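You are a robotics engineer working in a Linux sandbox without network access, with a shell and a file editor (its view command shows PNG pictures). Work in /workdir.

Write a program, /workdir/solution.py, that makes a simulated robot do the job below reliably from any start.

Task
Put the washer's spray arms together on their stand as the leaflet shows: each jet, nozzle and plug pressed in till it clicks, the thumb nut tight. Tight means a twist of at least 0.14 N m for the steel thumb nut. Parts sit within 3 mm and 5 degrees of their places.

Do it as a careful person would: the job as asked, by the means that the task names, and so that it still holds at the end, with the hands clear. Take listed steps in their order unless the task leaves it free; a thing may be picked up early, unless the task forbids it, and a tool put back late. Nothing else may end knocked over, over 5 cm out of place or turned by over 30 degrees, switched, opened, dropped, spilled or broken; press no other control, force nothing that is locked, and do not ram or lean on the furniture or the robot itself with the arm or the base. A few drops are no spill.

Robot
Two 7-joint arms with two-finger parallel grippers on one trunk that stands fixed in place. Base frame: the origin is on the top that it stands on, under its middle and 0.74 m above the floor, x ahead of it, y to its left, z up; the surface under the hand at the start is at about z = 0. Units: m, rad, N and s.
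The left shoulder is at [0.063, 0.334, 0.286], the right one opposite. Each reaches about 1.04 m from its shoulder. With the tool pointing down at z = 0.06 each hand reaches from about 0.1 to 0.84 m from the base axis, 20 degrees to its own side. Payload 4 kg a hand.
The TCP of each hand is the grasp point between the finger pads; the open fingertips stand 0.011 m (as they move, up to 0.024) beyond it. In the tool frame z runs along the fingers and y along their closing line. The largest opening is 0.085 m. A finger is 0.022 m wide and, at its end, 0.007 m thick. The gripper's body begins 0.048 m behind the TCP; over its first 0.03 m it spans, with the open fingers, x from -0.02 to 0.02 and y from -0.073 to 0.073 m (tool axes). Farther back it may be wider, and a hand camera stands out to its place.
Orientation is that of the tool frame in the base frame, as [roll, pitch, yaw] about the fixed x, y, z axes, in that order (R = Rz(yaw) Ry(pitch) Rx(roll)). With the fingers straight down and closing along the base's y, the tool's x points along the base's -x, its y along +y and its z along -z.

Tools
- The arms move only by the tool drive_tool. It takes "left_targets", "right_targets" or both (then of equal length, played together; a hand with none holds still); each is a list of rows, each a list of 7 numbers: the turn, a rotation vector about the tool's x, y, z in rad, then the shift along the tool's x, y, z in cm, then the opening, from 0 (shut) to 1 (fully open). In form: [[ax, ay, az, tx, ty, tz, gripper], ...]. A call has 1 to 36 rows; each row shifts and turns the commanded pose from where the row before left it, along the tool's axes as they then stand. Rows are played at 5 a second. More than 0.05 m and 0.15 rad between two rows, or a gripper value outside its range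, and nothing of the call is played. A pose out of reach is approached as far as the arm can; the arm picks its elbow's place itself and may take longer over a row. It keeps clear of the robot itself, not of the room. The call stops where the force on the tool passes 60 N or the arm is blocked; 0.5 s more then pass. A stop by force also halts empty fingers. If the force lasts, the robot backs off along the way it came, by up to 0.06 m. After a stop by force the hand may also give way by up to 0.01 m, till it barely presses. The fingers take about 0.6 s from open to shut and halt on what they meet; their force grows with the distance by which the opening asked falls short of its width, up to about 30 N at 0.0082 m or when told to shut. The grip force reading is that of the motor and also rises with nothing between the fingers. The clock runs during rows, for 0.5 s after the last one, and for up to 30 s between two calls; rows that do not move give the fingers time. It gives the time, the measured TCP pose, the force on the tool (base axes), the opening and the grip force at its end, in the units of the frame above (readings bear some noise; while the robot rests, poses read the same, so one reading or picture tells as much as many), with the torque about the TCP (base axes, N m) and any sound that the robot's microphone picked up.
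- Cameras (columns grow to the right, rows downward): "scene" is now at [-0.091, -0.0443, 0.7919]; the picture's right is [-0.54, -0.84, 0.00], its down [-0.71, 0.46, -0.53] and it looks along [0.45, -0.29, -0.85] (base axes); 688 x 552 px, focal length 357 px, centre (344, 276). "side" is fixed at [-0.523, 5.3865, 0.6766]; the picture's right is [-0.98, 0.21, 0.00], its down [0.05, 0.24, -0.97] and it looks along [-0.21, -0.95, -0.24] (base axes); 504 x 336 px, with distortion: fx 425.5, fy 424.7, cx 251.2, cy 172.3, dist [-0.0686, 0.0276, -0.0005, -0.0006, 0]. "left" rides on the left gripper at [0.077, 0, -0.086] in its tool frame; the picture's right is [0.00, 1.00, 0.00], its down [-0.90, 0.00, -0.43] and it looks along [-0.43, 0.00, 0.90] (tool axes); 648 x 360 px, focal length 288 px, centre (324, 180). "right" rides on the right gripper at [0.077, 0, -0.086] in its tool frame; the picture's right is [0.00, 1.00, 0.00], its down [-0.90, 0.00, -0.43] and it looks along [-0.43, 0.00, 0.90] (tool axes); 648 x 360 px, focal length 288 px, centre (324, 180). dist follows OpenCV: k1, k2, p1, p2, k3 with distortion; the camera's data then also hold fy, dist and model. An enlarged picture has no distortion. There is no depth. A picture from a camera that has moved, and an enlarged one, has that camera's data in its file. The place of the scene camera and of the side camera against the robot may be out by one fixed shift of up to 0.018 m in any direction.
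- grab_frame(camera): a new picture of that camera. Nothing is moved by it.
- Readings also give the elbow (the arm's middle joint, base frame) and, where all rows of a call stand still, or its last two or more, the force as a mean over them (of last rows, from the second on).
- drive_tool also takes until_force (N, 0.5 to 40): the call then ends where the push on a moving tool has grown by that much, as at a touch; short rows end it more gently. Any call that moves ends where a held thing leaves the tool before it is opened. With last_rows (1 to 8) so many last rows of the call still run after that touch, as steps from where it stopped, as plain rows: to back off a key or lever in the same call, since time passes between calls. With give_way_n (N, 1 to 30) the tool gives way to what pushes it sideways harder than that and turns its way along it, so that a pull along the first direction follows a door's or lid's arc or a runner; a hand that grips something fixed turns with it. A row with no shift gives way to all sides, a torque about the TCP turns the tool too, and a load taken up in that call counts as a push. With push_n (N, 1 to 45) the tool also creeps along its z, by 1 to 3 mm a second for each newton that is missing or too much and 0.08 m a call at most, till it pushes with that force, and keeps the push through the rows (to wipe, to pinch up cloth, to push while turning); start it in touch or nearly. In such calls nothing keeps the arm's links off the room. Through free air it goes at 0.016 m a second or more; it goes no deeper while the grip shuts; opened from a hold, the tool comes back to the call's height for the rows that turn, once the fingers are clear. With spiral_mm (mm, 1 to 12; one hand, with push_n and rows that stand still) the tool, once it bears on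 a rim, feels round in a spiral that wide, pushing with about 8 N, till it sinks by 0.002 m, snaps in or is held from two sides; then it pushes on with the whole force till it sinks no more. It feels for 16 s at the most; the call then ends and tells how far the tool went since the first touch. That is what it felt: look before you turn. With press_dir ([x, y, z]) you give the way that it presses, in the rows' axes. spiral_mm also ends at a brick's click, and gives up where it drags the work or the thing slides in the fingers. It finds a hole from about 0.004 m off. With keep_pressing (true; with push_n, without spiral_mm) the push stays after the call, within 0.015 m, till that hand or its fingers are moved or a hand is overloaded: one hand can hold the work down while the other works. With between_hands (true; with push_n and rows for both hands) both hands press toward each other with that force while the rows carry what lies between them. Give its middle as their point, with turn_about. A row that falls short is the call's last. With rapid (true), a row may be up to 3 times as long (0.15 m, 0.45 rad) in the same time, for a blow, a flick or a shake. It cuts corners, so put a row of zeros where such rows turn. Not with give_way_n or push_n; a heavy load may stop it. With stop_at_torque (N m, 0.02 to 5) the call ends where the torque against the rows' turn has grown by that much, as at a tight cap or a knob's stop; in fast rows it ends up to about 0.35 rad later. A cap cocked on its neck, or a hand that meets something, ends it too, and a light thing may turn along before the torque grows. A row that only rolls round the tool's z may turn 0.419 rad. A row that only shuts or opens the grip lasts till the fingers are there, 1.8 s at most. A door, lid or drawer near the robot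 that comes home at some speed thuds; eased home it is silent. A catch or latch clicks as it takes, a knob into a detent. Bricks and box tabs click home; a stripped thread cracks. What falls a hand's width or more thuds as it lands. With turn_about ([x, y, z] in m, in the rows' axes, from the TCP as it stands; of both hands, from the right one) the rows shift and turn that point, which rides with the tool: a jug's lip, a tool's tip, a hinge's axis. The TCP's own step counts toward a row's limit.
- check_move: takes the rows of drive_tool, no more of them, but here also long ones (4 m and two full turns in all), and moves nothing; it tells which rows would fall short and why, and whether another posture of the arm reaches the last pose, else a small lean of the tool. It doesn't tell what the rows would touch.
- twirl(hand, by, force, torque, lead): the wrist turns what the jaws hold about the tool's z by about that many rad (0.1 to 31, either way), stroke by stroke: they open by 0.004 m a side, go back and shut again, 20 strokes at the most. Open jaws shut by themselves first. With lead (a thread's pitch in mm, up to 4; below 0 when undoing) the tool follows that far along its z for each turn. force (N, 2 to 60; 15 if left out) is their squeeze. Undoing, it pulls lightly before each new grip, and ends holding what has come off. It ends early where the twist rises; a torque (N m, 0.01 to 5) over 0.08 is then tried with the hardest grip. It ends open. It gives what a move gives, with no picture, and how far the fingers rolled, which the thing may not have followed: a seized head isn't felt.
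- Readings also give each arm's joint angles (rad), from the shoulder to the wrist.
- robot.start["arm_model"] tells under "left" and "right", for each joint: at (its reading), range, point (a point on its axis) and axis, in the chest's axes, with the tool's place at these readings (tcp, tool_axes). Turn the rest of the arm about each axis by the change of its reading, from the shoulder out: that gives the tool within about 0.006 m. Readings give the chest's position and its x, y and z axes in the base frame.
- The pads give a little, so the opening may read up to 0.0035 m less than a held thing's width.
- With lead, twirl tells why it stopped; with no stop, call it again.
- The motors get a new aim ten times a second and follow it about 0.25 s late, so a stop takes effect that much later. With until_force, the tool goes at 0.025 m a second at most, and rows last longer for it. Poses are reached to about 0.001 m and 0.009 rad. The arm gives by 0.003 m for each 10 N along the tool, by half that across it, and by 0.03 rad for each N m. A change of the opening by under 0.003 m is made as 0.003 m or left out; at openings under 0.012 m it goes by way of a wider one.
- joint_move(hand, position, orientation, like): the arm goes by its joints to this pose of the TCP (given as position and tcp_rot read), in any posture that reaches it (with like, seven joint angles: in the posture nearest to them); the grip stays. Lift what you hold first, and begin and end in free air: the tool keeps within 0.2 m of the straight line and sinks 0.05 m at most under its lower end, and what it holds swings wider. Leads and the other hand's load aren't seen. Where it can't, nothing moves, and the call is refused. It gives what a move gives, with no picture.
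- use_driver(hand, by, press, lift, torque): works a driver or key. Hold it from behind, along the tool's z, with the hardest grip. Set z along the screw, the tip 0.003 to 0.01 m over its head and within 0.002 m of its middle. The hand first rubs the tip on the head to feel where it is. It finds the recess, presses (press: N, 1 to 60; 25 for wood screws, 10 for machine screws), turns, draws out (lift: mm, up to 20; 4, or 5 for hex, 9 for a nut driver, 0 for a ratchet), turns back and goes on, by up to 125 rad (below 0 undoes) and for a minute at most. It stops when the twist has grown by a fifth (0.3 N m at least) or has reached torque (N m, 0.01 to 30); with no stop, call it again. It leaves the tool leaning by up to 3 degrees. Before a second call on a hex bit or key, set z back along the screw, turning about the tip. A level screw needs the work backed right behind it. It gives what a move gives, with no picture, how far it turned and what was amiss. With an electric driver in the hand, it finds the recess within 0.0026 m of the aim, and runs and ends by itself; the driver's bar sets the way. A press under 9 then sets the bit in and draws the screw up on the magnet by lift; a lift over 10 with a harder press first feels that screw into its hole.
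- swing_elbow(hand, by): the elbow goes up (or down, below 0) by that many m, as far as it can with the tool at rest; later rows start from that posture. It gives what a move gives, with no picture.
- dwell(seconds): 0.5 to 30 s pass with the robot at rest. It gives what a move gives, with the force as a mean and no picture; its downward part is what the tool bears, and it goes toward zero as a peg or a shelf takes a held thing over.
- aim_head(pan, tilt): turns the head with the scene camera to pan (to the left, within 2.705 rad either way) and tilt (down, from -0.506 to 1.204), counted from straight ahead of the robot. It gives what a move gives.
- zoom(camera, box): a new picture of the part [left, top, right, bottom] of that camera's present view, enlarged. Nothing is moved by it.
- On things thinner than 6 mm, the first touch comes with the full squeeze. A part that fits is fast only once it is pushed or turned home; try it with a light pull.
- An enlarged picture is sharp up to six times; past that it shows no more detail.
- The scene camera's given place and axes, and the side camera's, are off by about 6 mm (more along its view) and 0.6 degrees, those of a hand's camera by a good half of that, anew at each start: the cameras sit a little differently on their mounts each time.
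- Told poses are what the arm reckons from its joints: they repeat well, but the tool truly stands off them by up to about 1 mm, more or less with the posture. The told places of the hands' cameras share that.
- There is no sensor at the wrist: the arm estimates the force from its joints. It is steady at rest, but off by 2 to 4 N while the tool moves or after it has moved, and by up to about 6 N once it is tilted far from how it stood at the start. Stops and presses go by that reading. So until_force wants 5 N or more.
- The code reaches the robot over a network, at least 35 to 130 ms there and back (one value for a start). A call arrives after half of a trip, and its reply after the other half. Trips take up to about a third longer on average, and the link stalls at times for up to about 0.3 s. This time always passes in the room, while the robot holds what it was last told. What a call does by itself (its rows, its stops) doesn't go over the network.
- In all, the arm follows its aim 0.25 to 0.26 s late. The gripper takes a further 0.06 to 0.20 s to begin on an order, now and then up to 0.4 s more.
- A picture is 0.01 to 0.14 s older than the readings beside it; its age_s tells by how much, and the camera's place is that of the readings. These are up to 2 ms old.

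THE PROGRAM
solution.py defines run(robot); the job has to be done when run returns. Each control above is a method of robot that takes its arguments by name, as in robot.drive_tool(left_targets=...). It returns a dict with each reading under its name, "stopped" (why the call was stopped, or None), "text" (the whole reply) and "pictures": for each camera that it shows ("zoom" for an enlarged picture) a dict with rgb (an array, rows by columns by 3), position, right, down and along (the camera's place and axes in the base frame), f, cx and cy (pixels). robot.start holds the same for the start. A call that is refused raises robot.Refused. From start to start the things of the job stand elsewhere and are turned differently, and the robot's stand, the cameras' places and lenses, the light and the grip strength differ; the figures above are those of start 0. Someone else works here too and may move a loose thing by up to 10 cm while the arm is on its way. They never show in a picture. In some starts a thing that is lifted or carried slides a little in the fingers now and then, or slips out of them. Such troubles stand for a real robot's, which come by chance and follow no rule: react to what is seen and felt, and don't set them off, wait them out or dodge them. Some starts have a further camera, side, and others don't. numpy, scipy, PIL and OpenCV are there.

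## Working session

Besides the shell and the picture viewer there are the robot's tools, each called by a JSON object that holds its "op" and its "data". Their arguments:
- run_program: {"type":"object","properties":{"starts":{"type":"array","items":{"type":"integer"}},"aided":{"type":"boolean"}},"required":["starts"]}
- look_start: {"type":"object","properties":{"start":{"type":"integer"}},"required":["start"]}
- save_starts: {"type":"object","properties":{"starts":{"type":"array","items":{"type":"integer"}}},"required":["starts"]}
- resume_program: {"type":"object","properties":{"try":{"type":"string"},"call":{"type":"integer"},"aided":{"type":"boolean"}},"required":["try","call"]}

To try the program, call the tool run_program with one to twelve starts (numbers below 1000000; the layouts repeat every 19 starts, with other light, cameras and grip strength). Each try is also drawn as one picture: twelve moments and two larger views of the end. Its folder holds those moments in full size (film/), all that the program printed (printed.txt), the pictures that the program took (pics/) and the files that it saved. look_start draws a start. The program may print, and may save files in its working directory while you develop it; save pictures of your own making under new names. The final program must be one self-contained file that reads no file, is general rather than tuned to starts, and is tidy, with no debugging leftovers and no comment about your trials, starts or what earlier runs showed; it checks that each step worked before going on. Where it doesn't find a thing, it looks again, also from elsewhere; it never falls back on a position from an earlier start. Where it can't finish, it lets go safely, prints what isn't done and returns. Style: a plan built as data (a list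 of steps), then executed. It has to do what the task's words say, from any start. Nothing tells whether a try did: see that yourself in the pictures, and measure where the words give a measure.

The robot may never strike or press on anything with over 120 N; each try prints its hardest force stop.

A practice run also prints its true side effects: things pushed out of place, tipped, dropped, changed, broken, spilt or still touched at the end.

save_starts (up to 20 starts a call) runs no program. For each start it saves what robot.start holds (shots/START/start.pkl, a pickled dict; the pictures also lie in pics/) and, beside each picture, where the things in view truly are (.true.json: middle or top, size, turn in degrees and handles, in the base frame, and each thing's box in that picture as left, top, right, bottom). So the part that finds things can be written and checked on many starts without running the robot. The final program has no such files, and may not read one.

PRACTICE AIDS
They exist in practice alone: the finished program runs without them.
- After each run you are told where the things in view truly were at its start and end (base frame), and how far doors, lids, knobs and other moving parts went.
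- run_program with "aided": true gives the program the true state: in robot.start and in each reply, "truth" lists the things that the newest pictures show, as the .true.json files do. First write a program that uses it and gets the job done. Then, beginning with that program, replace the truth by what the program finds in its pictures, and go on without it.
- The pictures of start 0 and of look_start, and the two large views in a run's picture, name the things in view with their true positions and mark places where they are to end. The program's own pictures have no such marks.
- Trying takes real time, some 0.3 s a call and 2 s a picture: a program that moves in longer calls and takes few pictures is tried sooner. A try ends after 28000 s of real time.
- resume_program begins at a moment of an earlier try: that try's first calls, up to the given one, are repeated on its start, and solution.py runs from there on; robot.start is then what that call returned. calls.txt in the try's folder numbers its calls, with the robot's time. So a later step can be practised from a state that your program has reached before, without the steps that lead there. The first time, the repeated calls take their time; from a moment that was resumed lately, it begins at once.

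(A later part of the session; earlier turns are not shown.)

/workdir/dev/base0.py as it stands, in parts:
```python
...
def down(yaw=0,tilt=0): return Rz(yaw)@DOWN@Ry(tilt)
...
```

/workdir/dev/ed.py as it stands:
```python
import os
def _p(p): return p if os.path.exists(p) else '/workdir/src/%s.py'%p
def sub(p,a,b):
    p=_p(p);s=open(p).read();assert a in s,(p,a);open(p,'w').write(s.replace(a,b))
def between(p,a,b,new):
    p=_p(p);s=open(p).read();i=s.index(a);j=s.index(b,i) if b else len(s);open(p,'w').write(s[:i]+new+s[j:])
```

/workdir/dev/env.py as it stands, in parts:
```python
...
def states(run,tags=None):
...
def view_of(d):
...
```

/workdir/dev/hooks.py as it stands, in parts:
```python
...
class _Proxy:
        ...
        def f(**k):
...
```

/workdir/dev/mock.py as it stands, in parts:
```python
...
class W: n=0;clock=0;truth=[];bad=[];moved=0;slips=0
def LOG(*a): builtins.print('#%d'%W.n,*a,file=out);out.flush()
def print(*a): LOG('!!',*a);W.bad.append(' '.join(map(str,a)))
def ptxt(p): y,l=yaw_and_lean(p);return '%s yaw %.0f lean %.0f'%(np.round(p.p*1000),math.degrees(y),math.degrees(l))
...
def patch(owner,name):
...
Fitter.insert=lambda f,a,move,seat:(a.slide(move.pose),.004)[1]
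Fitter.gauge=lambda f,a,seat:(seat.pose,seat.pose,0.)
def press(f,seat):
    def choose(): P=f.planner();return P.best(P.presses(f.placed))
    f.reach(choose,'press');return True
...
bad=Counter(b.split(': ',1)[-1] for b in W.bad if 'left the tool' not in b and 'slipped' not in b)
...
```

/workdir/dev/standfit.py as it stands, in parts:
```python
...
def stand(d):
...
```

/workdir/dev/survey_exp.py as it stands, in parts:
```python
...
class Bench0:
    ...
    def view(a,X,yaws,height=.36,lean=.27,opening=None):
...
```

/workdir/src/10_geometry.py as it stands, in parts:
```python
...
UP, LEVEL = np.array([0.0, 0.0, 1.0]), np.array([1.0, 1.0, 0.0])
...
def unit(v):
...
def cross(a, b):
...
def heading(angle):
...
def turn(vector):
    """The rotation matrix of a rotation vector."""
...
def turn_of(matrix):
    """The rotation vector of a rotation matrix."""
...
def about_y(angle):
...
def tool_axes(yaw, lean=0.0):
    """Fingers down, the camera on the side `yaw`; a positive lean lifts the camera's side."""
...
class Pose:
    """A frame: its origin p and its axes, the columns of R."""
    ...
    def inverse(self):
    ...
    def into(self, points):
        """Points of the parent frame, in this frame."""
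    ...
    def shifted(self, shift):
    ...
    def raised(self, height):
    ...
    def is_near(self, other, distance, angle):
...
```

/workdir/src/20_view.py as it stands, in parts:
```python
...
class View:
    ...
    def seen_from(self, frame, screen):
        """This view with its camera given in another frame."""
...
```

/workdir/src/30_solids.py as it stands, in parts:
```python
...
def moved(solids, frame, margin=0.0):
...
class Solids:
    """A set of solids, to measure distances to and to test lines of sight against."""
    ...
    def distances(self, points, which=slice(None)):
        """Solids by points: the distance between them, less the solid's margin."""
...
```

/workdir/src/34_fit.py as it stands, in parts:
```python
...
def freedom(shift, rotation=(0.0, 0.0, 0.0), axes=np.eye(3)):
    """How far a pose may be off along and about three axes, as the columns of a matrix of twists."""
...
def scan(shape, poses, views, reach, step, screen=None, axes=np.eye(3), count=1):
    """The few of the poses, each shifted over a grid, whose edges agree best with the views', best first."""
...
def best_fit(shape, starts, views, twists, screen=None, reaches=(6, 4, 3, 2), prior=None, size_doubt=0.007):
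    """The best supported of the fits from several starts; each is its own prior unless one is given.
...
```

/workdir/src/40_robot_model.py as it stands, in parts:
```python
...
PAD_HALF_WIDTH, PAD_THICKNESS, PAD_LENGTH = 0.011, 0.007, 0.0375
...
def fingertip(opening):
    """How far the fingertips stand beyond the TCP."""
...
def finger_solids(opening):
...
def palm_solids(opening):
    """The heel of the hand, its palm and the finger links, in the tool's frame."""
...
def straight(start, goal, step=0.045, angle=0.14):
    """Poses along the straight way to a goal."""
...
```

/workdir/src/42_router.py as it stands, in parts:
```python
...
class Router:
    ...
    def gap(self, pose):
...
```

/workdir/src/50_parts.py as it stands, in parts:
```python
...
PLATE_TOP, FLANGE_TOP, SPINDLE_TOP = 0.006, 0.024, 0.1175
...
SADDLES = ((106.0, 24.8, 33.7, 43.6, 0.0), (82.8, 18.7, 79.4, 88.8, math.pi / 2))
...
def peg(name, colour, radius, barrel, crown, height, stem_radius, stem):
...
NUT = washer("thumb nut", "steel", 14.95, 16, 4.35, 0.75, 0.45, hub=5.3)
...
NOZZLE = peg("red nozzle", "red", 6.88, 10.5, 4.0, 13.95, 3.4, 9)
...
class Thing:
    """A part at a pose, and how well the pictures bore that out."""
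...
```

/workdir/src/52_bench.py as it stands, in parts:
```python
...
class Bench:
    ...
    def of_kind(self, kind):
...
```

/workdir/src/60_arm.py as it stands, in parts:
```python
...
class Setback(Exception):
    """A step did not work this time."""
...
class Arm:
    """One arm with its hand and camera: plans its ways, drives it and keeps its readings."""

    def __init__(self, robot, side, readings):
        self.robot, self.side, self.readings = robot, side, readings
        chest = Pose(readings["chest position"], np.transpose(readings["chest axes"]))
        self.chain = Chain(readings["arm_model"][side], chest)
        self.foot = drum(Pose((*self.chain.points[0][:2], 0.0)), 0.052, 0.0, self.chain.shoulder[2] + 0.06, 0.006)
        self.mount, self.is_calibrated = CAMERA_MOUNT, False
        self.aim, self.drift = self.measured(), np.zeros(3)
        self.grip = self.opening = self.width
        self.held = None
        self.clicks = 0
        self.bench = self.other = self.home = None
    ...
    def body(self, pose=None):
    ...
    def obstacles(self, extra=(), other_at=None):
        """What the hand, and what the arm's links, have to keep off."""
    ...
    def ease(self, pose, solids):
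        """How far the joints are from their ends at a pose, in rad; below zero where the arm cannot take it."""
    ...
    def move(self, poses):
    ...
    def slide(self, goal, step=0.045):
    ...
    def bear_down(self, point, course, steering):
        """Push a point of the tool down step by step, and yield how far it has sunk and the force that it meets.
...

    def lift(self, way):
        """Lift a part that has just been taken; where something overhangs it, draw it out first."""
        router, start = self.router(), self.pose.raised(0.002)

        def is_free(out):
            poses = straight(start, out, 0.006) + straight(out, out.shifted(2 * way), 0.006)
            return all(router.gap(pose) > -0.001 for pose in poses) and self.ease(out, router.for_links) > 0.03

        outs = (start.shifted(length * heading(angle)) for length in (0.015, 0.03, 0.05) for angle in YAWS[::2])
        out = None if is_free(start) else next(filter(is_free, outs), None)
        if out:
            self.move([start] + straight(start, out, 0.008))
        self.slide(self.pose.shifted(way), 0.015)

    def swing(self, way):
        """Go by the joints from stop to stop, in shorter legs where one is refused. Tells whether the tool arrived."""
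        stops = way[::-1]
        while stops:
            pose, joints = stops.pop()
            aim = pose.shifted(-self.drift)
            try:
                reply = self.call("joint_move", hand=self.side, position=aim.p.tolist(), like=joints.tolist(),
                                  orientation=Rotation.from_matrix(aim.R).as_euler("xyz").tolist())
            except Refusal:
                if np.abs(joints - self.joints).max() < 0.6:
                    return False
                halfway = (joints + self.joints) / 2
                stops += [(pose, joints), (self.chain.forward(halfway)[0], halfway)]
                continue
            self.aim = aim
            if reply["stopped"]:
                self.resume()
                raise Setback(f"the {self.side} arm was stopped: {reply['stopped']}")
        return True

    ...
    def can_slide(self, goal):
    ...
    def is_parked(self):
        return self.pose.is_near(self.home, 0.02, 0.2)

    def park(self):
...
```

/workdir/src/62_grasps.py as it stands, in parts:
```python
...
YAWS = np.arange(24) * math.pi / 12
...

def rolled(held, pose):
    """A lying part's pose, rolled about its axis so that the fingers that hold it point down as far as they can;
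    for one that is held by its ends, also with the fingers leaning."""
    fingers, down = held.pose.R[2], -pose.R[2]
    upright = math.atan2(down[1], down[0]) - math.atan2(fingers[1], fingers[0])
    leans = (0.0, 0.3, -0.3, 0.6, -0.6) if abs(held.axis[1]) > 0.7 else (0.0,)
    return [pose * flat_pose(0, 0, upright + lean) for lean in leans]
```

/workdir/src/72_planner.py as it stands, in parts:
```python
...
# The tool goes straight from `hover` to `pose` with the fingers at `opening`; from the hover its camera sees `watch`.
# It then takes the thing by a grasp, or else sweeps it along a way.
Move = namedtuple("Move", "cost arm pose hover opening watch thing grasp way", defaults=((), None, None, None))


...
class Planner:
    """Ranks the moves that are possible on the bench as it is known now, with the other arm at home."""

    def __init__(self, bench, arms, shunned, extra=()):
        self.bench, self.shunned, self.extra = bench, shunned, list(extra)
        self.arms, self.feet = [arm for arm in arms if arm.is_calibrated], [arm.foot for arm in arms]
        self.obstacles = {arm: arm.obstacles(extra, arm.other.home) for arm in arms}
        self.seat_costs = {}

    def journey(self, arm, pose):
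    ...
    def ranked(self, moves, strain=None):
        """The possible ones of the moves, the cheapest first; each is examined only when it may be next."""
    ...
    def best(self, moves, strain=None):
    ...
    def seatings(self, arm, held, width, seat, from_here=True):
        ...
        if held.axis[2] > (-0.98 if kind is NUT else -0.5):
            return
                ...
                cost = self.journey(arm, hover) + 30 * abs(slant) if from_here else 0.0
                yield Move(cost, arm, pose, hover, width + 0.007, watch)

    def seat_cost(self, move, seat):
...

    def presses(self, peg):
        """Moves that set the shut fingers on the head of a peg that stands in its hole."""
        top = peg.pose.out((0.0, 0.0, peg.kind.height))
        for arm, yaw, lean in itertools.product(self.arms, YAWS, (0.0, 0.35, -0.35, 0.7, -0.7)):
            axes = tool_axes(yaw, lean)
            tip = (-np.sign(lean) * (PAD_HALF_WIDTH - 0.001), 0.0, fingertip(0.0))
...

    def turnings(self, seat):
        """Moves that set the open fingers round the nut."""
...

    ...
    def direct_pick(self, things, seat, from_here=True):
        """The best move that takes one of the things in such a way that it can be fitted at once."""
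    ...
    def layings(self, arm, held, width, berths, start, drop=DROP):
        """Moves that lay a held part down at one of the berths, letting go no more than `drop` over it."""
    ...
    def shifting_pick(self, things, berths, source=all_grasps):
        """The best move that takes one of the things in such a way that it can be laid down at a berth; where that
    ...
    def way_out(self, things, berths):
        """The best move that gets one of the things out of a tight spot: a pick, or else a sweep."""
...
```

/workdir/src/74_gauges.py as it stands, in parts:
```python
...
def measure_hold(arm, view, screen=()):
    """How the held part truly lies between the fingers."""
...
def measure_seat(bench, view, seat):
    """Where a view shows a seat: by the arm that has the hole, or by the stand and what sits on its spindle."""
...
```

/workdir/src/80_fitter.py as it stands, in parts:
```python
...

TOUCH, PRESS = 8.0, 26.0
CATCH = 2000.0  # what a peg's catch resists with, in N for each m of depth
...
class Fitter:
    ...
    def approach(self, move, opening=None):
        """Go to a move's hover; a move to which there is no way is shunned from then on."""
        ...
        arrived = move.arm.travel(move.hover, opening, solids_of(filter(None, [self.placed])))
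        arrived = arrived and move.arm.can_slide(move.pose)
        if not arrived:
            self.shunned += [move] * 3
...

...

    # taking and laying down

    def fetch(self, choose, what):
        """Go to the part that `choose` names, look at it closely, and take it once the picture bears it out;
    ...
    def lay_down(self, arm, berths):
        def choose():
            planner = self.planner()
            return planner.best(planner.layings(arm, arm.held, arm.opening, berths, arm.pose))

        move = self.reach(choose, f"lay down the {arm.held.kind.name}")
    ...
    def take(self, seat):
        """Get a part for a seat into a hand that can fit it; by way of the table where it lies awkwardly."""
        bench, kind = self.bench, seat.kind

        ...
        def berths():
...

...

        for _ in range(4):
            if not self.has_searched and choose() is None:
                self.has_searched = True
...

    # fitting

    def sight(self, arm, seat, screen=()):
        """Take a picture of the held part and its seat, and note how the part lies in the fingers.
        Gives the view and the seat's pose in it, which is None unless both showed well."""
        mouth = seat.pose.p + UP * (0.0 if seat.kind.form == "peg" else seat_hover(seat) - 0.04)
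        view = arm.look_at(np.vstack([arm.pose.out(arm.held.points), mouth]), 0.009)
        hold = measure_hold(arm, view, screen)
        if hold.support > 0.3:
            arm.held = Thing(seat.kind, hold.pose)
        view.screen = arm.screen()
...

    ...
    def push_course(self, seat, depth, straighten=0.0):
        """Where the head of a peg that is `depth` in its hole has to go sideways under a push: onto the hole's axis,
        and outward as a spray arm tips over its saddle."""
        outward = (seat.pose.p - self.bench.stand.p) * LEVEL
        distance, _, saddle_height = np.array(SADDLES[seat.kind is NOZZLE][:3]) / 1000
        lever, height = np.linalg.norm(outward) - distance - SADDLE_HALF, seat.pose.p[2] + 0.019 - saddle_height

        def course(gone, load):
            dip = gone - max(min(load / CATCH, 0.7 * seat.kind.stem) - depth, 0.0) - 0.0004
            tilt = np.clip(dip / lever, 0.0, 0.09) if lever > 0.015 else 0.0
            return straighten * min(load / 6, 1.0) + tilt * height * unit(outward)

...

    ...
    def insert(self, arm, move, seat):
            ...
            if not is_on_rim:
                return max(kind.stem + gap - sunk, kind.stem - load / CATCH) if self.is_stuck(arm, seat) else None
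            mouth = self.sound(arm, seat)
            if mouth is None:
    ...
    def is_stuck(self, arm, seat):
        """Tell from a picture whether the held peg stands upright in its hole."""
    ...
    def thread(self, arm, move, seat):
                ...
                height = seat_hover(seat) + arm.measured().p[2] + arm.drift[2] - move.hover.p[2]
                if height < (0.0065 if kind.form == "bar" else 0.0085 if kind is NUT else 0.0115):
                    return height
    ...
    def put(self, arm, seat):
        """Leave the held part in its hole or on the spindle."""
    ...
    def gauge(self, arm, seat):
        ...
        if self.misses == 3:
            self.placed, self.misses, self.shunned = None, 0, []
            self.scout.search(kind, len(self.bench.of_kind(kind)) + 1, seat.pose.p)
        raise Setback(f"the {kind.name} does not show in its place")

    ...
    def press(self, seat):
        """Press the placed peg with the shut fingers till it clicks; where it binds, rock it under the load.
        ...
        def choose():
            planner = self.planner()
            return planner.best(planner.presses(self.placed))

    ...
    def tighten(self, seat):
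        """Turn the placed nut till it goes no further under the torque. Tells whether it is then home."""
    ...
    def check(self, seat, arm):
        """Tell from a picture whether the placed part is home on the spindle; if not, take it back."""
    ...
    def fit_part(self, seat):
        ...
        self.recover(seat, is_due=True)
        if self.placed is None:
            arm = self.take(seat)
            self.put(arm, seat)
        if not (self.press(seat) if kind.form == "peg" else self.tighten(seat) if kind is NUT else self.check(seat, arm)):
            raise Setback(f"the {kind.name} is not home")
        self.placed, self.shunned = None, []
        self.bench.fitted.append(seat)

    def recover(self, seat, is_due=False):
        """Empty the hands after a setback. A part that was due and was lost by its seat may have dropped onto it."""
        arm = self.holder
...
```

```bash
cd /workdir && cat src/54_detect.py src/40_robot_model.py
```

```text
# ---------------------------------------------------------------- finding things in pictures

HUES = {"red": (-60, -12), "orange": (-16, 17), "yellow": (5, 50), "green": (75, 145), "blue": (160, 215)}
NEW_MERIT, KNOWN_MERIT = 0.47, 0.33


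def plate_places(view):
    """The likeliest places of the stand's grey-blue plate in a picture of the head's camera, with their scores."""
    chart = Chart((0.1, -0.9), (0.8, 0.9), 0.004)
    pixels = view.pixels(chart.points(PLATE_TOP))
    colours, inside = view.sample(view.log, pixels), view.holds(pixels)
    if not inside.any():
        return []
    bright, warm, _ = shades(colours - np.median(colours[inside], 0))
    plate = np.clip((-warm - 0.06) / 0.1, 0, 1) * (bright < 0.05) * (bright > -1.0) * (warm > -0.6) * inside
    beyond = (np.abs(np.stack(np.indices((91, 91)), -1) - 45) * chart.cell - PLATE_HALF).max(-1)
    within, around = beyond < 0, (beyond > 0.004) & (beyond < 0.03)
    kernel = within / within.sum() - around / around.sum()
    scores = cv2.filter2D(plate.astype(np.float32), -1, kernel.astype(np.float32), borderType=cv2.BORDER_CONSTANT)
    return [(score, chart.place(cell[::-1], 0.0)) for score, cell in peaks(scores, 30, 0.2)[:2]]


def find_bench(view):
    """The bench round the stand and the leaflet that a view of the head's camera shows, or None."""
    for _, place in plate_places(view):
        starts = scan(STAND, [flat_pose(*place[:2], a) for a in (-0.06, 0, 0.06)], [view], (0.03, 0.03, 0), 0.003, count=3)
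        stand = best_fit(STAND, starts, [view], freedom((0.01, 0.01, 0.006), (0.008, 0.008, 0.02)), reaches=(4, 3, 2))
        poses = [stand.pose * flat_pose(0.19, 0, a) for a in np.linspace(-0.2, 0.2, 9)]
        starts = scan(LEAFLET, poses, [view], (0.08, 0.12, 0), 0.005, count=5)
        leaflet = best_fit(LEAFLET, starts, [view], freedom((0.01, 0.01, 0.002), (0.005, 0.01, 0.04)), reaches=(4, 3, 2))
        if min(stand.support, leaflet.support) > 0.45 and min(stand.seen, leaflet.seen) > 0.4:
            behind = stand.pose.inverse() * leaflet.pose
            return Bench(flat_pose(*stand.pose.p[:2], stand.pose.yaw), flat_pose(*behind.p[:2], behind.yaw))
    return None


def camera_mount(pictures):
    """Where a hand's camera truly sits, from pictures of the finger pads, each with its opening."""
    sights = [(pad_shape(opening), View(picture, CAMERA_MOUNT)) for picture, opening in pictures]
    starts = scan(sights[0][0], [Pose()], [sights[0][1]], (0.012, 0.012, 0.012), 0.0015, count=3)
    fits = [fit(sights, Pose(), freedom([0.005] * 3, [0.007] * 3), None, start, (12, 8, 4, 3, 2)) for start in starts]
    best = max(fits, key=lambda result: result.support)
    return best.pose.inverse() * CAMERA_MOUNT, best.support


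def peaks(image, radius, least):
    """The local maxima of an image over `least`, highest first, as (value, (column, row))."""
    is_top = (image >= ndimage.maximum_filter(image, 2 * round(radius) + 1)) & (image > least)
    labels, count = ndimage.label(is_top)
    found = [(float(image[round(v), round(u)]), np.array([u, v]))
             for v, u in ndimage.center_of_mass(is_top, labels, range(1, count + 1))]
    return sorted(found, key=lambda entry: -entry[0])


class Survey:
    """One view of the bench, read for the parts that lie in it."""

    def __init__(self, view, bench):
        self.view, self.bench, self.masks = view, bench, {}
        self.fixed = moved(STAND.solids[1:], bench.stand) + solids_of(bench.fitted)
        self.known = self.fixed + bench.furniture() + view.screen.members
        ground = view.on_plane(np.stack(np.indices((view.height, view.width))[::-1], -1), 0.0)
        bars = solids_of(thing for thing in bench.fitted if thing.kind.form == "bar")
        hidden = view.cover(solids_of(thing for thing in bench.fitted if thing.kind.form != "bar")
                            + bench.furniture() + view.screen.members) | view.cover(self.fixed) & ~view.cover(bars)
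        self.is_clear = bench.holds(ground) & ~ndimage.binary_dilation(hidden, iterations=2)
        self.scale = 1 / view.pixel_size(ground[view.height // 2, view.width // 2])
        table = self.is_clear & ~view.cover(bench.shelves())
        self.table_share = table.mean()
        white = np.median(view.log[table if self.table_share > 0.05 else np.ones_like(table)], 0)
        self.bright, warm, green = shades(view.log - white)
        self.hue, self.strength = np.degrees(np.arctan2(1.15 * green, warm)), np.hypot(1.15 * green, warm)

    def darkness(self, size):
        """By how much each pixel is darker than what lies round it within `size`."""
        across = 2 * round(size * self.scale / 2) + 1
        return cv2.morphologyEx(self.bright, cv2.MORPH_BLACKHAT, np.ones((across, across), np.uint8))

    def hue_between(self, low, high):
        return (self.hue - low) % 360 < high - low

    def mask(self, colour):
        if colour not in self.masks:
            self.masks[colour] = self.pixels_of(colour)
        return self.masks[colour]

    def pixels_of(self, colour):
        if colour == "black":
            return (self.strength < 0.45) & ((self.darkness(0.06) > 0.55) | (self.bright < -1.2))
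        if colour == "wood":
            return (self.strength > 0.2) & (self.strength < 0.8) & self.hue_between(5, 55) & (self.bright > -0.95)
        return (self.strength > 0.45) & self.hue_between(*HUES[colour])

    def blobs(self, colour, size):
        """The pixels round which a colour gathers."""
        share = cv2.GaussianBlur((self.mask(colour) & self.is_clear).astype(np.float32), (0, 0), size * self.scale)
        return [pixel for _, pixel in peaks(share, 1.6 * size * self.scale, 0.3)[:10]]

    def holes(self):
        """The pixels of small dark spots."""
        dark = cv2.GaussianBlur(self.darkness(0.02) * (self.strength < 0.9), (0, 0), 0.002 * self.scale)
        return [pixel for _, pixel in peaks(dark * self.is_clear, 0.008 * self.scale, 0.25)[:60]]

    def colour_match(self, thing):
        """How well a thing's outline is filled by its colour, and no more than that, from 0 to 1."""
        if thing.kind.colour in ("steel", "grey"):
            body = self.view.cover(thing.solids()) & self.is_clear
            return float(np.mean(self.strength[body] < 0.33)) if body.any() else 0.0
        body, mask = self.view.cover(thing.solids()), self.mask(thing.kind.colour)
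        outside = ndimage.distance_transform_edt(~body) / self.scale
        inside, around = body & self.is_clear, (outside > 0.002) & (outside < 0.006) & self.is_clear
        if not inside.any() or not around.any():
            return 0.0
        return min(1.0, mask[inside].mean() / (0.85 if thing.kind.form == "peg" else 0.7)) * (1 - mask[around].mean())

    def judge(self, kind, starts):
        """The thing of this kind that fits best from one of these poses, with its merit."""
        result = best_fit(kind.shape, starts, [self.view], lying_freedom(kind), Solids(self.known), (4, 3, 2))
        thing = Thing(kind, result.pose)
        thing.merit = result.support * self.colour_match(thing) * min(1.0, result.seen / (0.55 if kind.form == "bar" else 0.8))
        return thing

    def small_part(self, kind, pixel, height):
        """The best reading of a blob as a washer or peg: upright, on its head or on its side."""
        tried = []
        for level, point in self.bench.levels_along(self.view, pixel, height):
            postures = [[UP] if kind.form == "washer" else [-UP]]
            if kind.form == "peg" or kind is SLEEVE:
                postures.append([heading(a) for a in np.arange(24 if kind.form == "peg" else 12) * math.pi / 12])
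            for axes in postures:
                poses = [resting(kind, point, axis, level) for axis in axes]
                reach = 0.6 * kind.radius
                tried.append(self.judge(kind, scan(kind.shape, poses, [self.view], (reach, reach, 0), 0.0012, count=2)))
        return max(tried, key=lambda thing: thing.merit)

    def bar(self, kind, holes):
        """The bar whose row of holes lies best on the dark spots, or None."""
        spots = np.array([self.view.on_plane(pixel, kind.height) for pixel in holes]).reshape(-1, 3)
        places, found = np.array(kind.holes + [0.0]), []
        for a, b in itertools.combinations(spots, 2):
            gap = np.linalg.norm(b - a)
            for first in places[np.abs(places[None] - places[:, None] - gap).min(1) < 0.003] if gap > 0.025 else ():
                row = a + (places - first)[:, None] * (b - a) / gap
                misses = np.linalg.norm(row[:, None] - spots, axis=2).min(1)
                if np.sum(misses < 0.004) >= 3:
                    pose = flat_pose(*row[-1, :2], math.atan2(b[1] - a[1], b[0] - a[0]))
                    found.append((np.maximum(1 - misses / 0.008, 0).sum(), pose))
        starts = []
        for _, pose in sorted(found, key=lambda entry: -entry[0]):
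            if len(starts) < 4 and all(np.linalg.norm(pose.p - start.p) > 0.01 for start in starts):
                starts.append(pose)
        return max((self.judge(kind, [start]) for start in starts), key=lambda thing: thing.merit, default=None)

    def sightings(self, kind, holes):
        if kind.form == "bar":
            return [thing for thing in [self.bar(kind, holes)] if thing]
        if kind is NUT:
            bars = [thing for thing in self.bench.loose + self.bench.fitted if thing.kind.form == "bar"]
            drilled = self.view.cover(self.bench.boards + solids_of(bars))
            return [self.small_part(kind, pixel, kind.height) for pixel in holes
                    if not drilled[round(pixel[1]), round(pixel[0])]]
        size = (0.55 if kind.form == "peg" else 0.75) * kind.radius
        return [self.small_part(kind, pixel, kind.height / 2) for pixel in self.blobs(kind.colour, size)]

    def is_in_view(self, thing):
        others = Solids(self.known + solids_of(known for known in self.bench.loose if known is not thing))
        share = visible_edges(thing.kind.shape, thing.pose, self.view, others)[-1]
        return share > (0.6 if thing.kind.form == "bar" else 0.85)

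    def take_in(self, kinds, focus=None):
        """Note the boards and the parts of these kinds, in place of the focus and of all that should be in view."""
        bench, holes = self.bench, self.holes()
        if self.table_share > 0.3:
            bench.note_boards(self.view, self.mask("wood"), self.is_clear)
        for kind in kinds:
            expected = [thing for thing in bench.of_kind(kind) if thing is focus or self.is_in_view(thing)]
            bench.loose = [thing for thing in bench.loose if thing not in expected]
            found = [thing for thing in self.sightings(kind, holes) if thing.merit > NEW_MERIT]
            again = [self.judge(kind, [thing.pose.raised(bench.level_under(thing) - thing.foot)]) for thing in expected]
            for thing in found + [thing for thing in again if thing.merit > KNOWN_MERIT]:
                if bench.holds(thing.middle) and not thing.sinks_into(self.fixed):
                    bench.note(thing)


def lying_freedom(kind):
    """How far the pose of a part that rests on the bench may be off a first guess."""
    return freedom((0.004, 0.004, 0.0006), (0.004, 0.004, {"washer": 0.03, "bar": 0.03, "peg": 0.2}[kind.form]))
# ---------------------------------------------------------------- the robot's shape and kinematics

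WIDEST = 0.085
PAD_HALF_WIDTH, PAD_THICKNESS, PAD_LENGTH = 0.011, 0.007, 0.0375
LINK_RADII = (0.056, 0.052, 0.048)
JOINT_STIFFNESS = np.array([1100.0] * 4 + [500.0] * 3)
TOOL_GIVE = np.diag([0.00015, 0.00015, 0.0003])


def fingertip(opening):
    """How far the fingertips stand beyond the TCP."""
    return math.sqrt(0.05715 ** 2 - (opening / 2 - 0.0057) ** 2) - 0.0328


def finger_solids(opening):
    tip, inner, tool = fingertip(opening), opening / 2, Pose()
    solids = []
    for side in (1, -1):
        solids += [block(tool, (-PAD_HALF_WIDTH, side * inner, tip - PAD_LENGTH),
                         (PAD_HALF_WIDTH, side * (inner + PAD_THICKNESS), tip)),
                   block(tool, (-0.0085, side * (inner + PAD_THICKNESS), tip - PAD_LENGTH),
                         (0.0085, side * (inner + 0.0135), tip - 0.0065))]
    return solids


def palm_solids(opening):
    """The heel of the hand, its palm and the finger links, in the tool's frame."""
    tip, inner, tool = fingertip(opening), opening / 2, Pose()
    solids = [block(tool, (-0.019, -0.02, -0.062), (0.019, 0.02, -0.046)),
              block(tool, (-0.019, -0.04, -0.1), (0.019, 0.04, -0.062))]
    for side in (1, -1):
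        hinge, knee = (0.0, side * (inner + 0.008), tip - 0.043), (0.0, side * (inner + 0.025), tip - 0.052)
        knuckle = (0.0, side * (0.057 + 0.11 * opening), -0.062 - 0.25 * opening)
        for a, b, half_width in ((hinge, knee, 0.0135), (knee, knuckle, 0.0135),
                                 (knuckle, (0.0, side * 0.03, -0.088), 0.008),
                                 (hinge, (0.0, side * 0.0127, -0.083), 0.0195)):
            length = np.linalg.norm(np.subtract(b, a))
            along = unit(np.subtract(b, a))
            frame = Pose(a, np.column_stack([(1.0, 0.0, 0.0), np.cross(along, (1.0, 0.0, 0.0)), along]))
            solids.append(block(frame, (-half_width, -0.006, -0.005), (half_width, 0.006, length + 0.005)))
    return solids


def wrist_solids():
    """The gripper's body, and the cameras and the box that stand out from it, in the tool's frame."""
    tool = Pose()
    return [drum(tool, 0.039, -0.2, -0.098),
            block(tool, (-0.056, -0.019, -0.118), (-0.031, 0.019, -0.08)),
            block(CAMERA_MOUNT, (-0.015, -0.014, -0.027), (0.015, 0.014, -0.001)),
            rod((0.037, 0.0, -0.118), (0.07, 0.0, -0.103), 0.007),
            block(tool, (0.036, -0.046, -0.166), (0.081, 0.046, -0.134))]


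@functools.lru_cache(maxsize=None)
def hand_balls(opening_mm):
    """The hand as clusters of (points, radius) in the tool's frame: fingers, heel, palm and wrist."""
    opening = opening_mm / 1000
    heel, *palm = palm_solids(opening)
    return [(np.vstack([surface(solid, spacing) for solid in solids]), radius)
            for solids, spacing, radius in ((finger_solids(opening), 0.0075, 0.0), ([heel], 0.007, 0.002),
                                            (palm, 0.014, 0.002), (wrist_solids(), 0.018, 0.004))]


class Chain:
    """The kinematics of one arm."""

    def __init__(self, model, chest):
        self.axes = unit(model["axis"]) @ chest.R.T
        self.points = chest.out(model["point"])
        self.zero = np.array(model["at"])
        self.limits = np.array(model["range"])
        self.tool = chest * Pose(model["tcp"], Rotation.from_matrix(np.transpose(model["tool_axes"])).as_matrix())
        self.sense = np.sign(self.axes[0, 2])
        self.shoulder = np.array([*self.points[0, :2], self.points[1, 2]])
        self.upper, self.fore, self.hand = np.linalg.norm(
            np.diff([self.points[1], self.points[3], self.points[5], self.tool.p], axis=0), axis=1)

    def forward(self, joints):
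        """The tool's pose, the elbow and the wrist."""
        R, shift, points = np.eye(3), np.zeros(3), []
        for axis, point, angle in zip(self.axes, self.points, joints - self.zero):
            points.append(shift + R @ point)
            R = R @ turn(axis * angle)
            shift = points[-1] - R @ point
        return Pose(shift, R) * self.tool, points[3], points[5]

    def posture(self, pose):
        """The joints that give a pose with the elbow as high as it goes; None if the pose is out of reach."""
        x, y, z = pose.p - self.hand * pose.R[:, 2] - self.shoulder
        cosine = (x * x + y * y + z * z - self.upper ** 2 - self.fore ** 2) / (2 * self.upper * self.fore)
        if abs(cosine) >= 1:
            return None
        bend, bearing = math.acos(cosine), math.atan2(y, x)
        pitch = math.atan2(math.hypot(x, y), z) - math.atan2(self.fore * math.sin(bend), self.upper + self.fore * cosine)
        wrist = (about_z(bearing) @ about_y(pitch + bend)).T @ pose.R * (-1, -1, 1)
        twist, roll = math.atan2(wrist[1, 2], wrist[0, 2]), math.atan2(wrist[2, 1], -wrist[2, 0])
        wrist_bend = math.atan2(math.hypot(wrist[0, 2], wrist[1, 2]), wrist[2, 2])
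        return np.array([self.sense * bearing, pitch, 0.0, bend, -self.sense * twist, wrist_bend, -self.sense * roll])

    def slack(self, joints):
        """How far a posture is from the joints' ends, from a stretched elbow or wrist and from having the wrist
        over or behind the shoulder, in rad."""
        if joints is None:
            return -1.0
        outreach = self.upper * math.sin(joints[1]) + self.fore * math.sin(joints[1] + joints[3])
        return min(*(self.limits[:, 1] - np.abs(joints)), joints[3] - 0.25, joints[5] - 0.3,
                   5 * (outreach - 0.14), 2.2 - abs(joints[0]))

    def give(self, joints, point):
        """How far a point of the tool yields to a force, as a matrix in m for each N."""
        tool = self.forward(joints)[0]
        levers = 1000 * np.array([self.forward(joints + step)[0].out(point) - tool.out(point) for step in np.eye(7) / 1000])
        return levers.T @ (levers / JOINT_STIFFNESS[:, None]) + tool.R @ TOOL_GIVE @ tool.R.T

    def links(self, joints):
        """The tool's pose; and upper arm, forearm and wrist as (from, to, radius)."""
        tool, elbow, wrist = self.forward(joints)
        return tool, list(zip((self.shoulder, elbow, wrist), (elbow, wrist, tool.out((0.0, 0.0, -0.2))), LINK_RADII))


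def link_balls(links):
    steps = np.linspace(0.0, 1.0, 9)[:, None]
    return (np.vstack([a + steps * (b - a) for a, b, _ in links]),
            np.repeat([radius for _, _, radius in links], len(steps)))


def yaw_and_lean(pose):
    return math.atan2(pose.R[0, 1], -pose.R[1, 1]), math.atan2(pose.R[2, 0], -pose.R[2, 2])


def straight(start, goal, step=0.045, angle=0.14):
    """Poses along the straight way to a goal."""
    shift, rotation = goal.p - start.p, turn_of(start.R.T @ goal.R)
    count = max(1, math.ceil(np.linalg.norm(shift) / step), math.ceil(np.linalg.norm(rotation) / angle))
    return [Pose(start.p + shift * k / count, start.R @ turn(rotation * k / count)) for k in range(1, count + 1)]
```

```bash
cd /workdir && cat > /tmp/e1.py <<'E'
exec(open('/workdir/dev/ed.py').read())
# arm: station
sub('60_arm','''    """One arm with its hand and camera: plans its ways, drives it and keeps its readings."""

''','''    """One arm with its hand and camera: plans its ways, drives it and keeps its readings."""

    post = None  # the pose in which the arm stays at the work while the other one moves

''')
sub('60_arm','''        return self.pose.is_near(self.home, 0.02, 0.2)
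''','''        return self.post is not None or self.pose.is_near(self.home, 0.02, 0.2)
''')
between('60_arm','    def lift(self, way):','    def swing(','''    def lift(self, way):
        """Lift a part that has just been taken; where something overhangs it, draw it out first."""
        router, start = self.router(), self.pose.raised(0.002)

        def gaps(pose):
            return router.for_hand.distances(pose.out(self.held.points)).min(0)

        def is_free(out, margin):
            poses = straight(start, out, 0.006) + straight(out, out.shifted(2 * way), 0.006)
            least = np.minimum(gaps(start) - 0.001, margin)
            return (all(router.gap(pose) > -0.001 and np.all(gaps(pose) > least) for pose in poses)
                    and self.ease(out, router.for_links) > 0.03)

        outs = [start.shifted(length * heading(angle)) for length in (0.015, 0.03, 0.05) for angle in YAWS[::2]]
        out = next((out for margin in (0.004, -0.001) for out in [start] + outs if is_free(out, margin)), start)
        if out is not start:
            self.move([start] + straight(start, out, 0.008))
        self.slide(self.pose.shifted(way), 0.015)

''')
# planner
sub('72_planner','''# It then takes the thing by a grasp, or else sweeps it along a way.
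Move = namedtuple("Move", "cost arm pose hover opening watch thing grasp way", defaults=((), None, None, None))
''','''# It then takes the thing by a grasp, or else sweeps it along a way. The other hand has to bear on the point `brace`.
Move = namedtuple("Move", "cost arm pose hover opening watch thing grasp way brace", defaults=((), *[None] * 4))
''')
sub('72_planner','''with the other arm at home."""''','''with the other arm at home or on post."""''')
sub('72_planner','''        self.arms, self.feet = [arm for arm in arms if arm.is_calibrated], [arm.foot for arm in arms]
        self.obstacles = {arm: arm.obstacles(extra, arm.other.home) for arm in arms}
''','''        self.arms = [arm for arm in arms if arm.is_calibrated and arm.post is None]
        self.feet = [arm.foot for arm in arms]
        self.obstacles = {arm: arm.obstacles(extra, arm.other.post or arm.other.home) for arm in arms}
''')
sub('72_planner','''    # fitting

''','''    # fitting

    def brace(self, seat):
        """Where the light rinse arm has to be held down, if a push on the seat would tip it over its saddle."""
        outward, saddle = (seat.pose.p - self.bench.stand.p) * LEVEL, SADDLES[1][0] / 1000
        if seat.kind is NOZZLE and np.linalg.norm(outward) > saddle:
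            return seat.pose.p - outward - saddle * unit(outward)
        return None

''')
sub('72_planner','''                yield Move(cost, arm, pose, hover, width + 0.007, watch)
''','''                yield Move(cost, arm, pose, hover, width + 0.007, watch, brace=self.brace(seat))
''')
between('72_planner','    def presses(self, peg):','    def turnings(','''    def touches(self, point, leans=(0.0, 0.35, -0.35, 0.7, -0.7)):
        """Moves that set the shut fingers just over a point."""
        for arm, yaw, lean in itertools.product(self.arms, YAWS, leans):
            axes = tool_axes(yaw, lean)
            tip = (-np.sign(lean) * (PAD_HALF_WIDTH - 0.001), 0.0, fingertip(0.0))
            pose = Pose(point + 0.002 * UP - axes @ tip, axes)
            hover = pose.raised(0.024)
            yield Move(self.journey(arm, hover) + 1.5 * abs(lean), arm, pose, hover, 0.0)

    def presses(self, peg, seat):
        """Moves that set the shut fingers on the head of a peg that stands in its hole."""
        top = peg.pose.out((0.0, 0.0, peg.kind.height))
        return [move._replace(watch=[top + 0.002 * UP], brace=self.brace(seat)) for move in self.touches(top)]

''')
sub('72_planner','def touches(self, point, leans=(0.0, 0.35, -0.35, 0.7, -0.7)):','def touches(self, point):')
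sub('72_planner','itertools.product(self.arms, YAWS, leans):\n            axes','itertools.product(self.arms, YAWS, (0.0, 0.35, -0.35, 0.7, -0.7)):\n            axes')
# fitter
sub('80_fitter','TOUCH, PRESS = 8.0, 26.0','TOUCH, PRESS, HOLD_DOWN = 8.0, 26.0, 5.0')
sub('80_fitter','''        arrived = arrived and move.arm.can_slide(move.pose)
''','''        arrived = arrived and (move.brace is None or self.hold_down(move)) and move.arm.can_slide(move.pose)
''')
sub('80_fitter','''    # taking and laying down

    def fetch''','''    def hold_down(self, move):
        """Have the other hand bear on the work for a move whose arm is at its hover. Tells whether it does."""
        worker, helper = move.arm, move.arm.other
        if helper.post:
            return True
        worker.post = worker.pose
        try:
            planner = self.planner(moved(worker.body(move.pose), Pose(), 0.03))
            touches = itertools.islice(planner.ranked(planner.touches(move.brace)), 5)
            touch = next((touch for touch in touches if self.approach(touch, 0.0)), None)
        finally:
            worker.post = None
        if touch is None:
            return False
        helper.post = touch.pose
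        helper.move([touch.pose.raised(0.004), touch.pose.raised(0.002)])
        for sunk, load in helper.bear_down(touch.pose.into(move.brace), lambda gone, load: np.zeros(3), 0.0):
            if load > HOLD_DOWN or sunk > 0.009:
                break
        if load <= HOLD_DOWN:
            raise Setback("the spray arm is not felt where it is to be held down")
        return True

    def let_up(self):
        """Lift the hand that holds the work down."""
        for arm in self.arms:
            if arm.post:
                above, arm.post = arm.post.raised(0.024), None
                arm.slide(above, 0.015)

    # taking and laying down

    def fetch''')
sub('80_fitter','''        def choose():
            planner = self.planner()
            return planner.best(planner.layings(arm, arm.held, arm.opening, berths, arm.pose))
''','''        """Lay the held part down at a berth; a little aslant, if it has so swivelled that there is no other way."""
        def choose():
            planner, holds = self.planner(), (swivelled(arm.held, arm.opening, pitch) for pitch in (0.0, 0.3, -0.3))
            moves = (planner.best(planner.layings(arm, held, arm.opening, berths, arm.pose)) for held in holds)
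            return next(filter(None, moves), None)
''')
between('80_fitter','''        def choose():
            planner, things = self.planner(), bench.of_kind(kind)''','        for _ in range(4):\n            if not self.has_searched','''        def best_for(things):
            planner = self.planner()
            direct = planner.direct_pick(things, seat)
            least = min((cost for cost in planner.seat_costs.values() if cost is not None), default=0.0)
            if not things or direct and direct.cost < least + (4.0 if kind.form == "bar" else 2.6):
                return direct
            return (planner.shifting_pick(things, berths()) or direct) if direct else planner.way_out(things, berths())

        def choose():
            on_stand = [thing for thing in bench.of_kind(kind) if thing.foot > FLANGE_TOP]
            return best_for(on_stand) or best_for(bench.of_kind(kind))

''')
sub('80_fitter','''by way of the table where it lies awkwardly."""''','''by way of the table where it lies awkwardly.
        One that has fallen on a spray arm comes first."""''')
sub('80_fitter','''            tilt = np.clip(dip / lever, 0.0, 0.09) if lever > 0.015 else 0.0
''','''            tilt = np.clip(dip / lever, 0.0, 0.09) if lever > 0.015 else 0.0
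''')
sub('80_fitter','''        and outward as a spray arm tips over its saddle."""
        outward = (seat.pose.p - self.bench.stand.p) * LEVEL
        distance, _, saddle_height = np.array(SADDLES[seat.kind is NOZZLE][:3]) / 1000
''','''        and outward as the wash arm tips over its saddle."""
        outward = (seat.pose.p - self.bench.stand.p) * LEVEL
        distance, _, saddle_height = np.array(SADDLES[0][:3]) / 1000
''')
sub('80_fitter','if lever > 0.015 else 0.0','if lever > 0.015 else 0.0')
sub('80_fitter','''                return max(kind.stem + gap - sunk, kind.stem - load / CATCH) if self.is_stuck(arm, seat) else None
''','''                is_stuck = sunk - gap > 0.002 and self.is_stuck(arm, seat)
                return max(kind.stem + gap - sunk, kind.stem - load / CATCH) if is_stuck else None
''')
sub('80_fitter','0.0085 if kind is NUT','0.0098 if kind is NUT')
sub('80_fitter','''            self.placed, self.misses, self.shunned = None, 0, []
''','''            self.placed, self.misses, self.shunned = None, 0, []
            self.let_up()
''')
sub('80_fitter','planner.presses(self.placed))','planner.presses(self.placed, seat))')
between('80_fitter','        if self.placed is None:\n            arm = self.take(seat)','        self.placed, self.shunned = None, []\n        self.bench.fitted','''        try:
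            if self.placed is None:
                arm = self.take(seat)
                self.put(arm, seat)
            is_home = self.press(seat) if kind.form == "peg" else self.tighten(seat) if kind is NUT else self.check(seat, arm)
        finally:
            self.let_up()
        if not is_home:
            raise Setback(f"the {kind.name} is not home")
''')
# swivel
sub('62_grasps','''def rolled(held, pose):''','''def swivelled(held, width, pitch, roll=0.0):
    """A held part after it has turned between the pads: about their closing line, and to one side."""
    pads = Pose((0.0, 0.0, fingertip(width) - 0.008))
    aside = turn(roll * unit(cross(held.axis, (0.0, 1.0, 0.0))))
    return Thing(held.kind, pads * Pose(R=about_y(pitch) @ aside) * pads.inverse() * held.pose)


def rolled(held, pose):''')
sub('/workdir/dev/mock.py','P.presses(f.placed)','P.presses(f.placed,seat)')
sub('/workdir/dev/mock.py',"Fitter.gauge=","Arm.bear_down=lambda a,*x:iter([(.004,6.)])\n@patch(Fitter,'hold_down')\ndef _(old,f,m):\n    was=m.arm.other.post;t=time.process_time();r=old(f,m)\n    if not was: LOG(' hold_down',r,m.arm.side,ptxt(m.pose),'helper',r and ptxt(m.arm.other.pose),'%.1fs'%(time.process_time()-t))\n    if not r: W.bad.append('no helper')\n    return r\nFitter.gauge=")
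E
python3 /tmp/e1.py && grep -n "lever" src/80_fitter.py
```

```text
221:        lever, height = np.linalg.norm(outward) - distance - SADDLE_HALF, seat.pose.p[2] + 0.019 - saddle_height
225:            tilt = np.clip(dip / lever, 0.0, 0.09) if lever > 0.015 else 0.0
```

```bash
cd /workdir && cat > /tmp/e2.py <<'E'
exec(open('/workdir/dev/ed.py').read())
between('74_gauges','def measure_hold(','def measure_seat(','''def measure_hold(arm, view, screen=()):
    """How the held part truly lies between the fingers: about as it was taken, or else swivelled far from that."""
    held, shape = arm.held, arm.held.kind.shape
    screen = finger_solids(arm.width) + palm_solids(arm.width) + moved(screen, arm.pose.inverse())
    own = view.seen_from(arm.pose, Solids(screen))
    skew, size_doubt = (0.05, 0.04) if held.kind.form == "peg" else (0.01, 0.01)
    twists = freedom((0.0012, 0.0004, 0.0012), (skew, 0.1, skew))

    def search(pitches, rolls, prior):
        poses = [swivelled(held, arm.width, pitch, roll).pose for pitch in pitches for roll in rolls]
        starts = [held.pose] + scan(shape, poses, [own], (0.006, 0.0, 0.006), 0.0008, count=3)
        return best_fit(shape, starts, [own], twists, None, (12, 8, 5, 3, 2), prior, size_doubt)

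    near = search(np.linspace(-0.09, 0.09, 7) if held.kind.form == "bar" else np.linspace(-0.4, 0.4, 9), [0.0], held.pose)
    if near.support > 0.55:
        return near
    rolls = np.linspace(-0.2, 0.2, 5) if held.kind.form == "peg" else [0.0]
    far = search(np.linspace(-0.8, 0.8, 41 if held.kind.form == "bar" else 17), rolls, None)
    return far if far.support > max(near.support + 0.12, 0.5) else near


''')
E
python3 /tmp/e2.py; cat > /tmp/t1.py <<'E'
exec(open('/workdir/dev/env.py').read())
runs=[r.split('/')[-1] for r in sorted(glob.glob('/workdir/runs/0[34]*_start*')) if int(r.split('/')[-1][:3])>=38]
for run in runs[int(sys.argv[1])::2]:
    tot=0
    for d in states(run,('hold',)):
        tot+=1
        if d['result'].support<.55:
            arm=d['arm'];t=time.time();r=measure_hold(arm,view_of(d));o=d['result']
            print(run,d['pic'],arm.held.kind.name,'old %.2f seen %.2f new %.2f seen %.2f'%(o.support,o.seen,r.support,r.seen),np.round(np.degrees(turn_of(r.pose.R@arm.held.pose.R.T))),np.round((r.pose.p-arm.held.pose.p)*1000,1),'%.1fs'%(time.time()-t),flush=True)
E
export OMP_NUM_THREADS=1 OPENBLAS_NUM_THREADS=1; (timeout 550 python3 /tmp/t1.py 0 > /tmp/o0 2>&1 & timeout 550 python3 /tmp/t1.py 1 > /tmp/o1 2>&1; wait); cat /tmp/o0 /tmp/o1 | wc -l; cat /tmp/o0 /tmp/o1 | awk '{for(i=1;i<=NF;i++){if($i=="old")o=$(i+1);if($i=="new")n=$(i+1)} if(n-o>0.08||n<0.42)print}' | cut -c1-150
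```

```text
27
038_start1 140 thumb nut old 0.50 seen 1.00 new 0.65 seen 0.94 [ 0. -0.  0.] [ 1.  -0.1 -0.1] 0.2s
038_start1 141 thumb nut old 0.54 seen 0.99 new 0.63 seen 0.95 [0. 5. 0.] [2.  0.  0.2] 0.2s
038_start6 64 orange jet old 0.51 seen 0.54 new 0.35 seen 0.97 [-1. -1.  1.] [-0.8  0.1 -0.1] 0.7s
038_start6 124 thumb nut old 0.47 seen 1.00 new 0.61 seen 0.98 [ 0.  0. -0.] [ 1.1 -0.   0.9] 0.1s
041_start14 27 blue jet old 0.35 seen 1.00 new 0.83 seen 0.90 [-8.  0.  6.] [-1.5  1.6  2.8] 0.7s
041_start14 28 blue jet old 0.38 seen 1.00 new 0.82 seen 0.91 [-6.  2.  5.] [-1.5  1.4  2.3] 0.7s
041_start14 53 orange jet old 0.39 seen 0.90 new 0.39 seen 0.90 [ 1.  0. -0.] [-0. -0.  0.] 0.7s
041_start5 112 rinse arm old 0.24 seen 0.65 new 0.91 seen 0.79 [-0. 41.  0.] [ 4.8 -0.  -3.8] 0.4s
041_start5 113 rinse arm old 0.26 seen 0.71 new 0.90 seen 0.79 [ 0. 41. -0.] [ 4.6  0.  -3. ] 0.4s
041_start9 62 orange jet old 0.32 seen 1.00 new 0.75 seen 0.91 [10.  2. -8.] [-0.8 -2.   2.2] 0.6s
041_start9 63 orange jet old 0.36 seen 1.00 new 0.67 seen 0.90 [ 9.  1. -7.] [-3.7 -2.1  4.9] 0.8s
041_start9 64 orange jet old 0.38 seen 0.88 new 0.77 seen 0.90 [ 8.  7. -6.] [-1.7 -1.6  4.4] 1.1s
041_start9 65 orange jet old 0.38 seen 0.88 new 0.77 seen 0.90 [ 7.  7. -5.] [-1.1 -2.1  2.1] 0.8s
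041_start9 66 orange jet old 0.44 seen 0.88 new 0.76 seen 0.91 [ 6.  5. -5.] [-1.2 -2.   2. ] 0.7s
```

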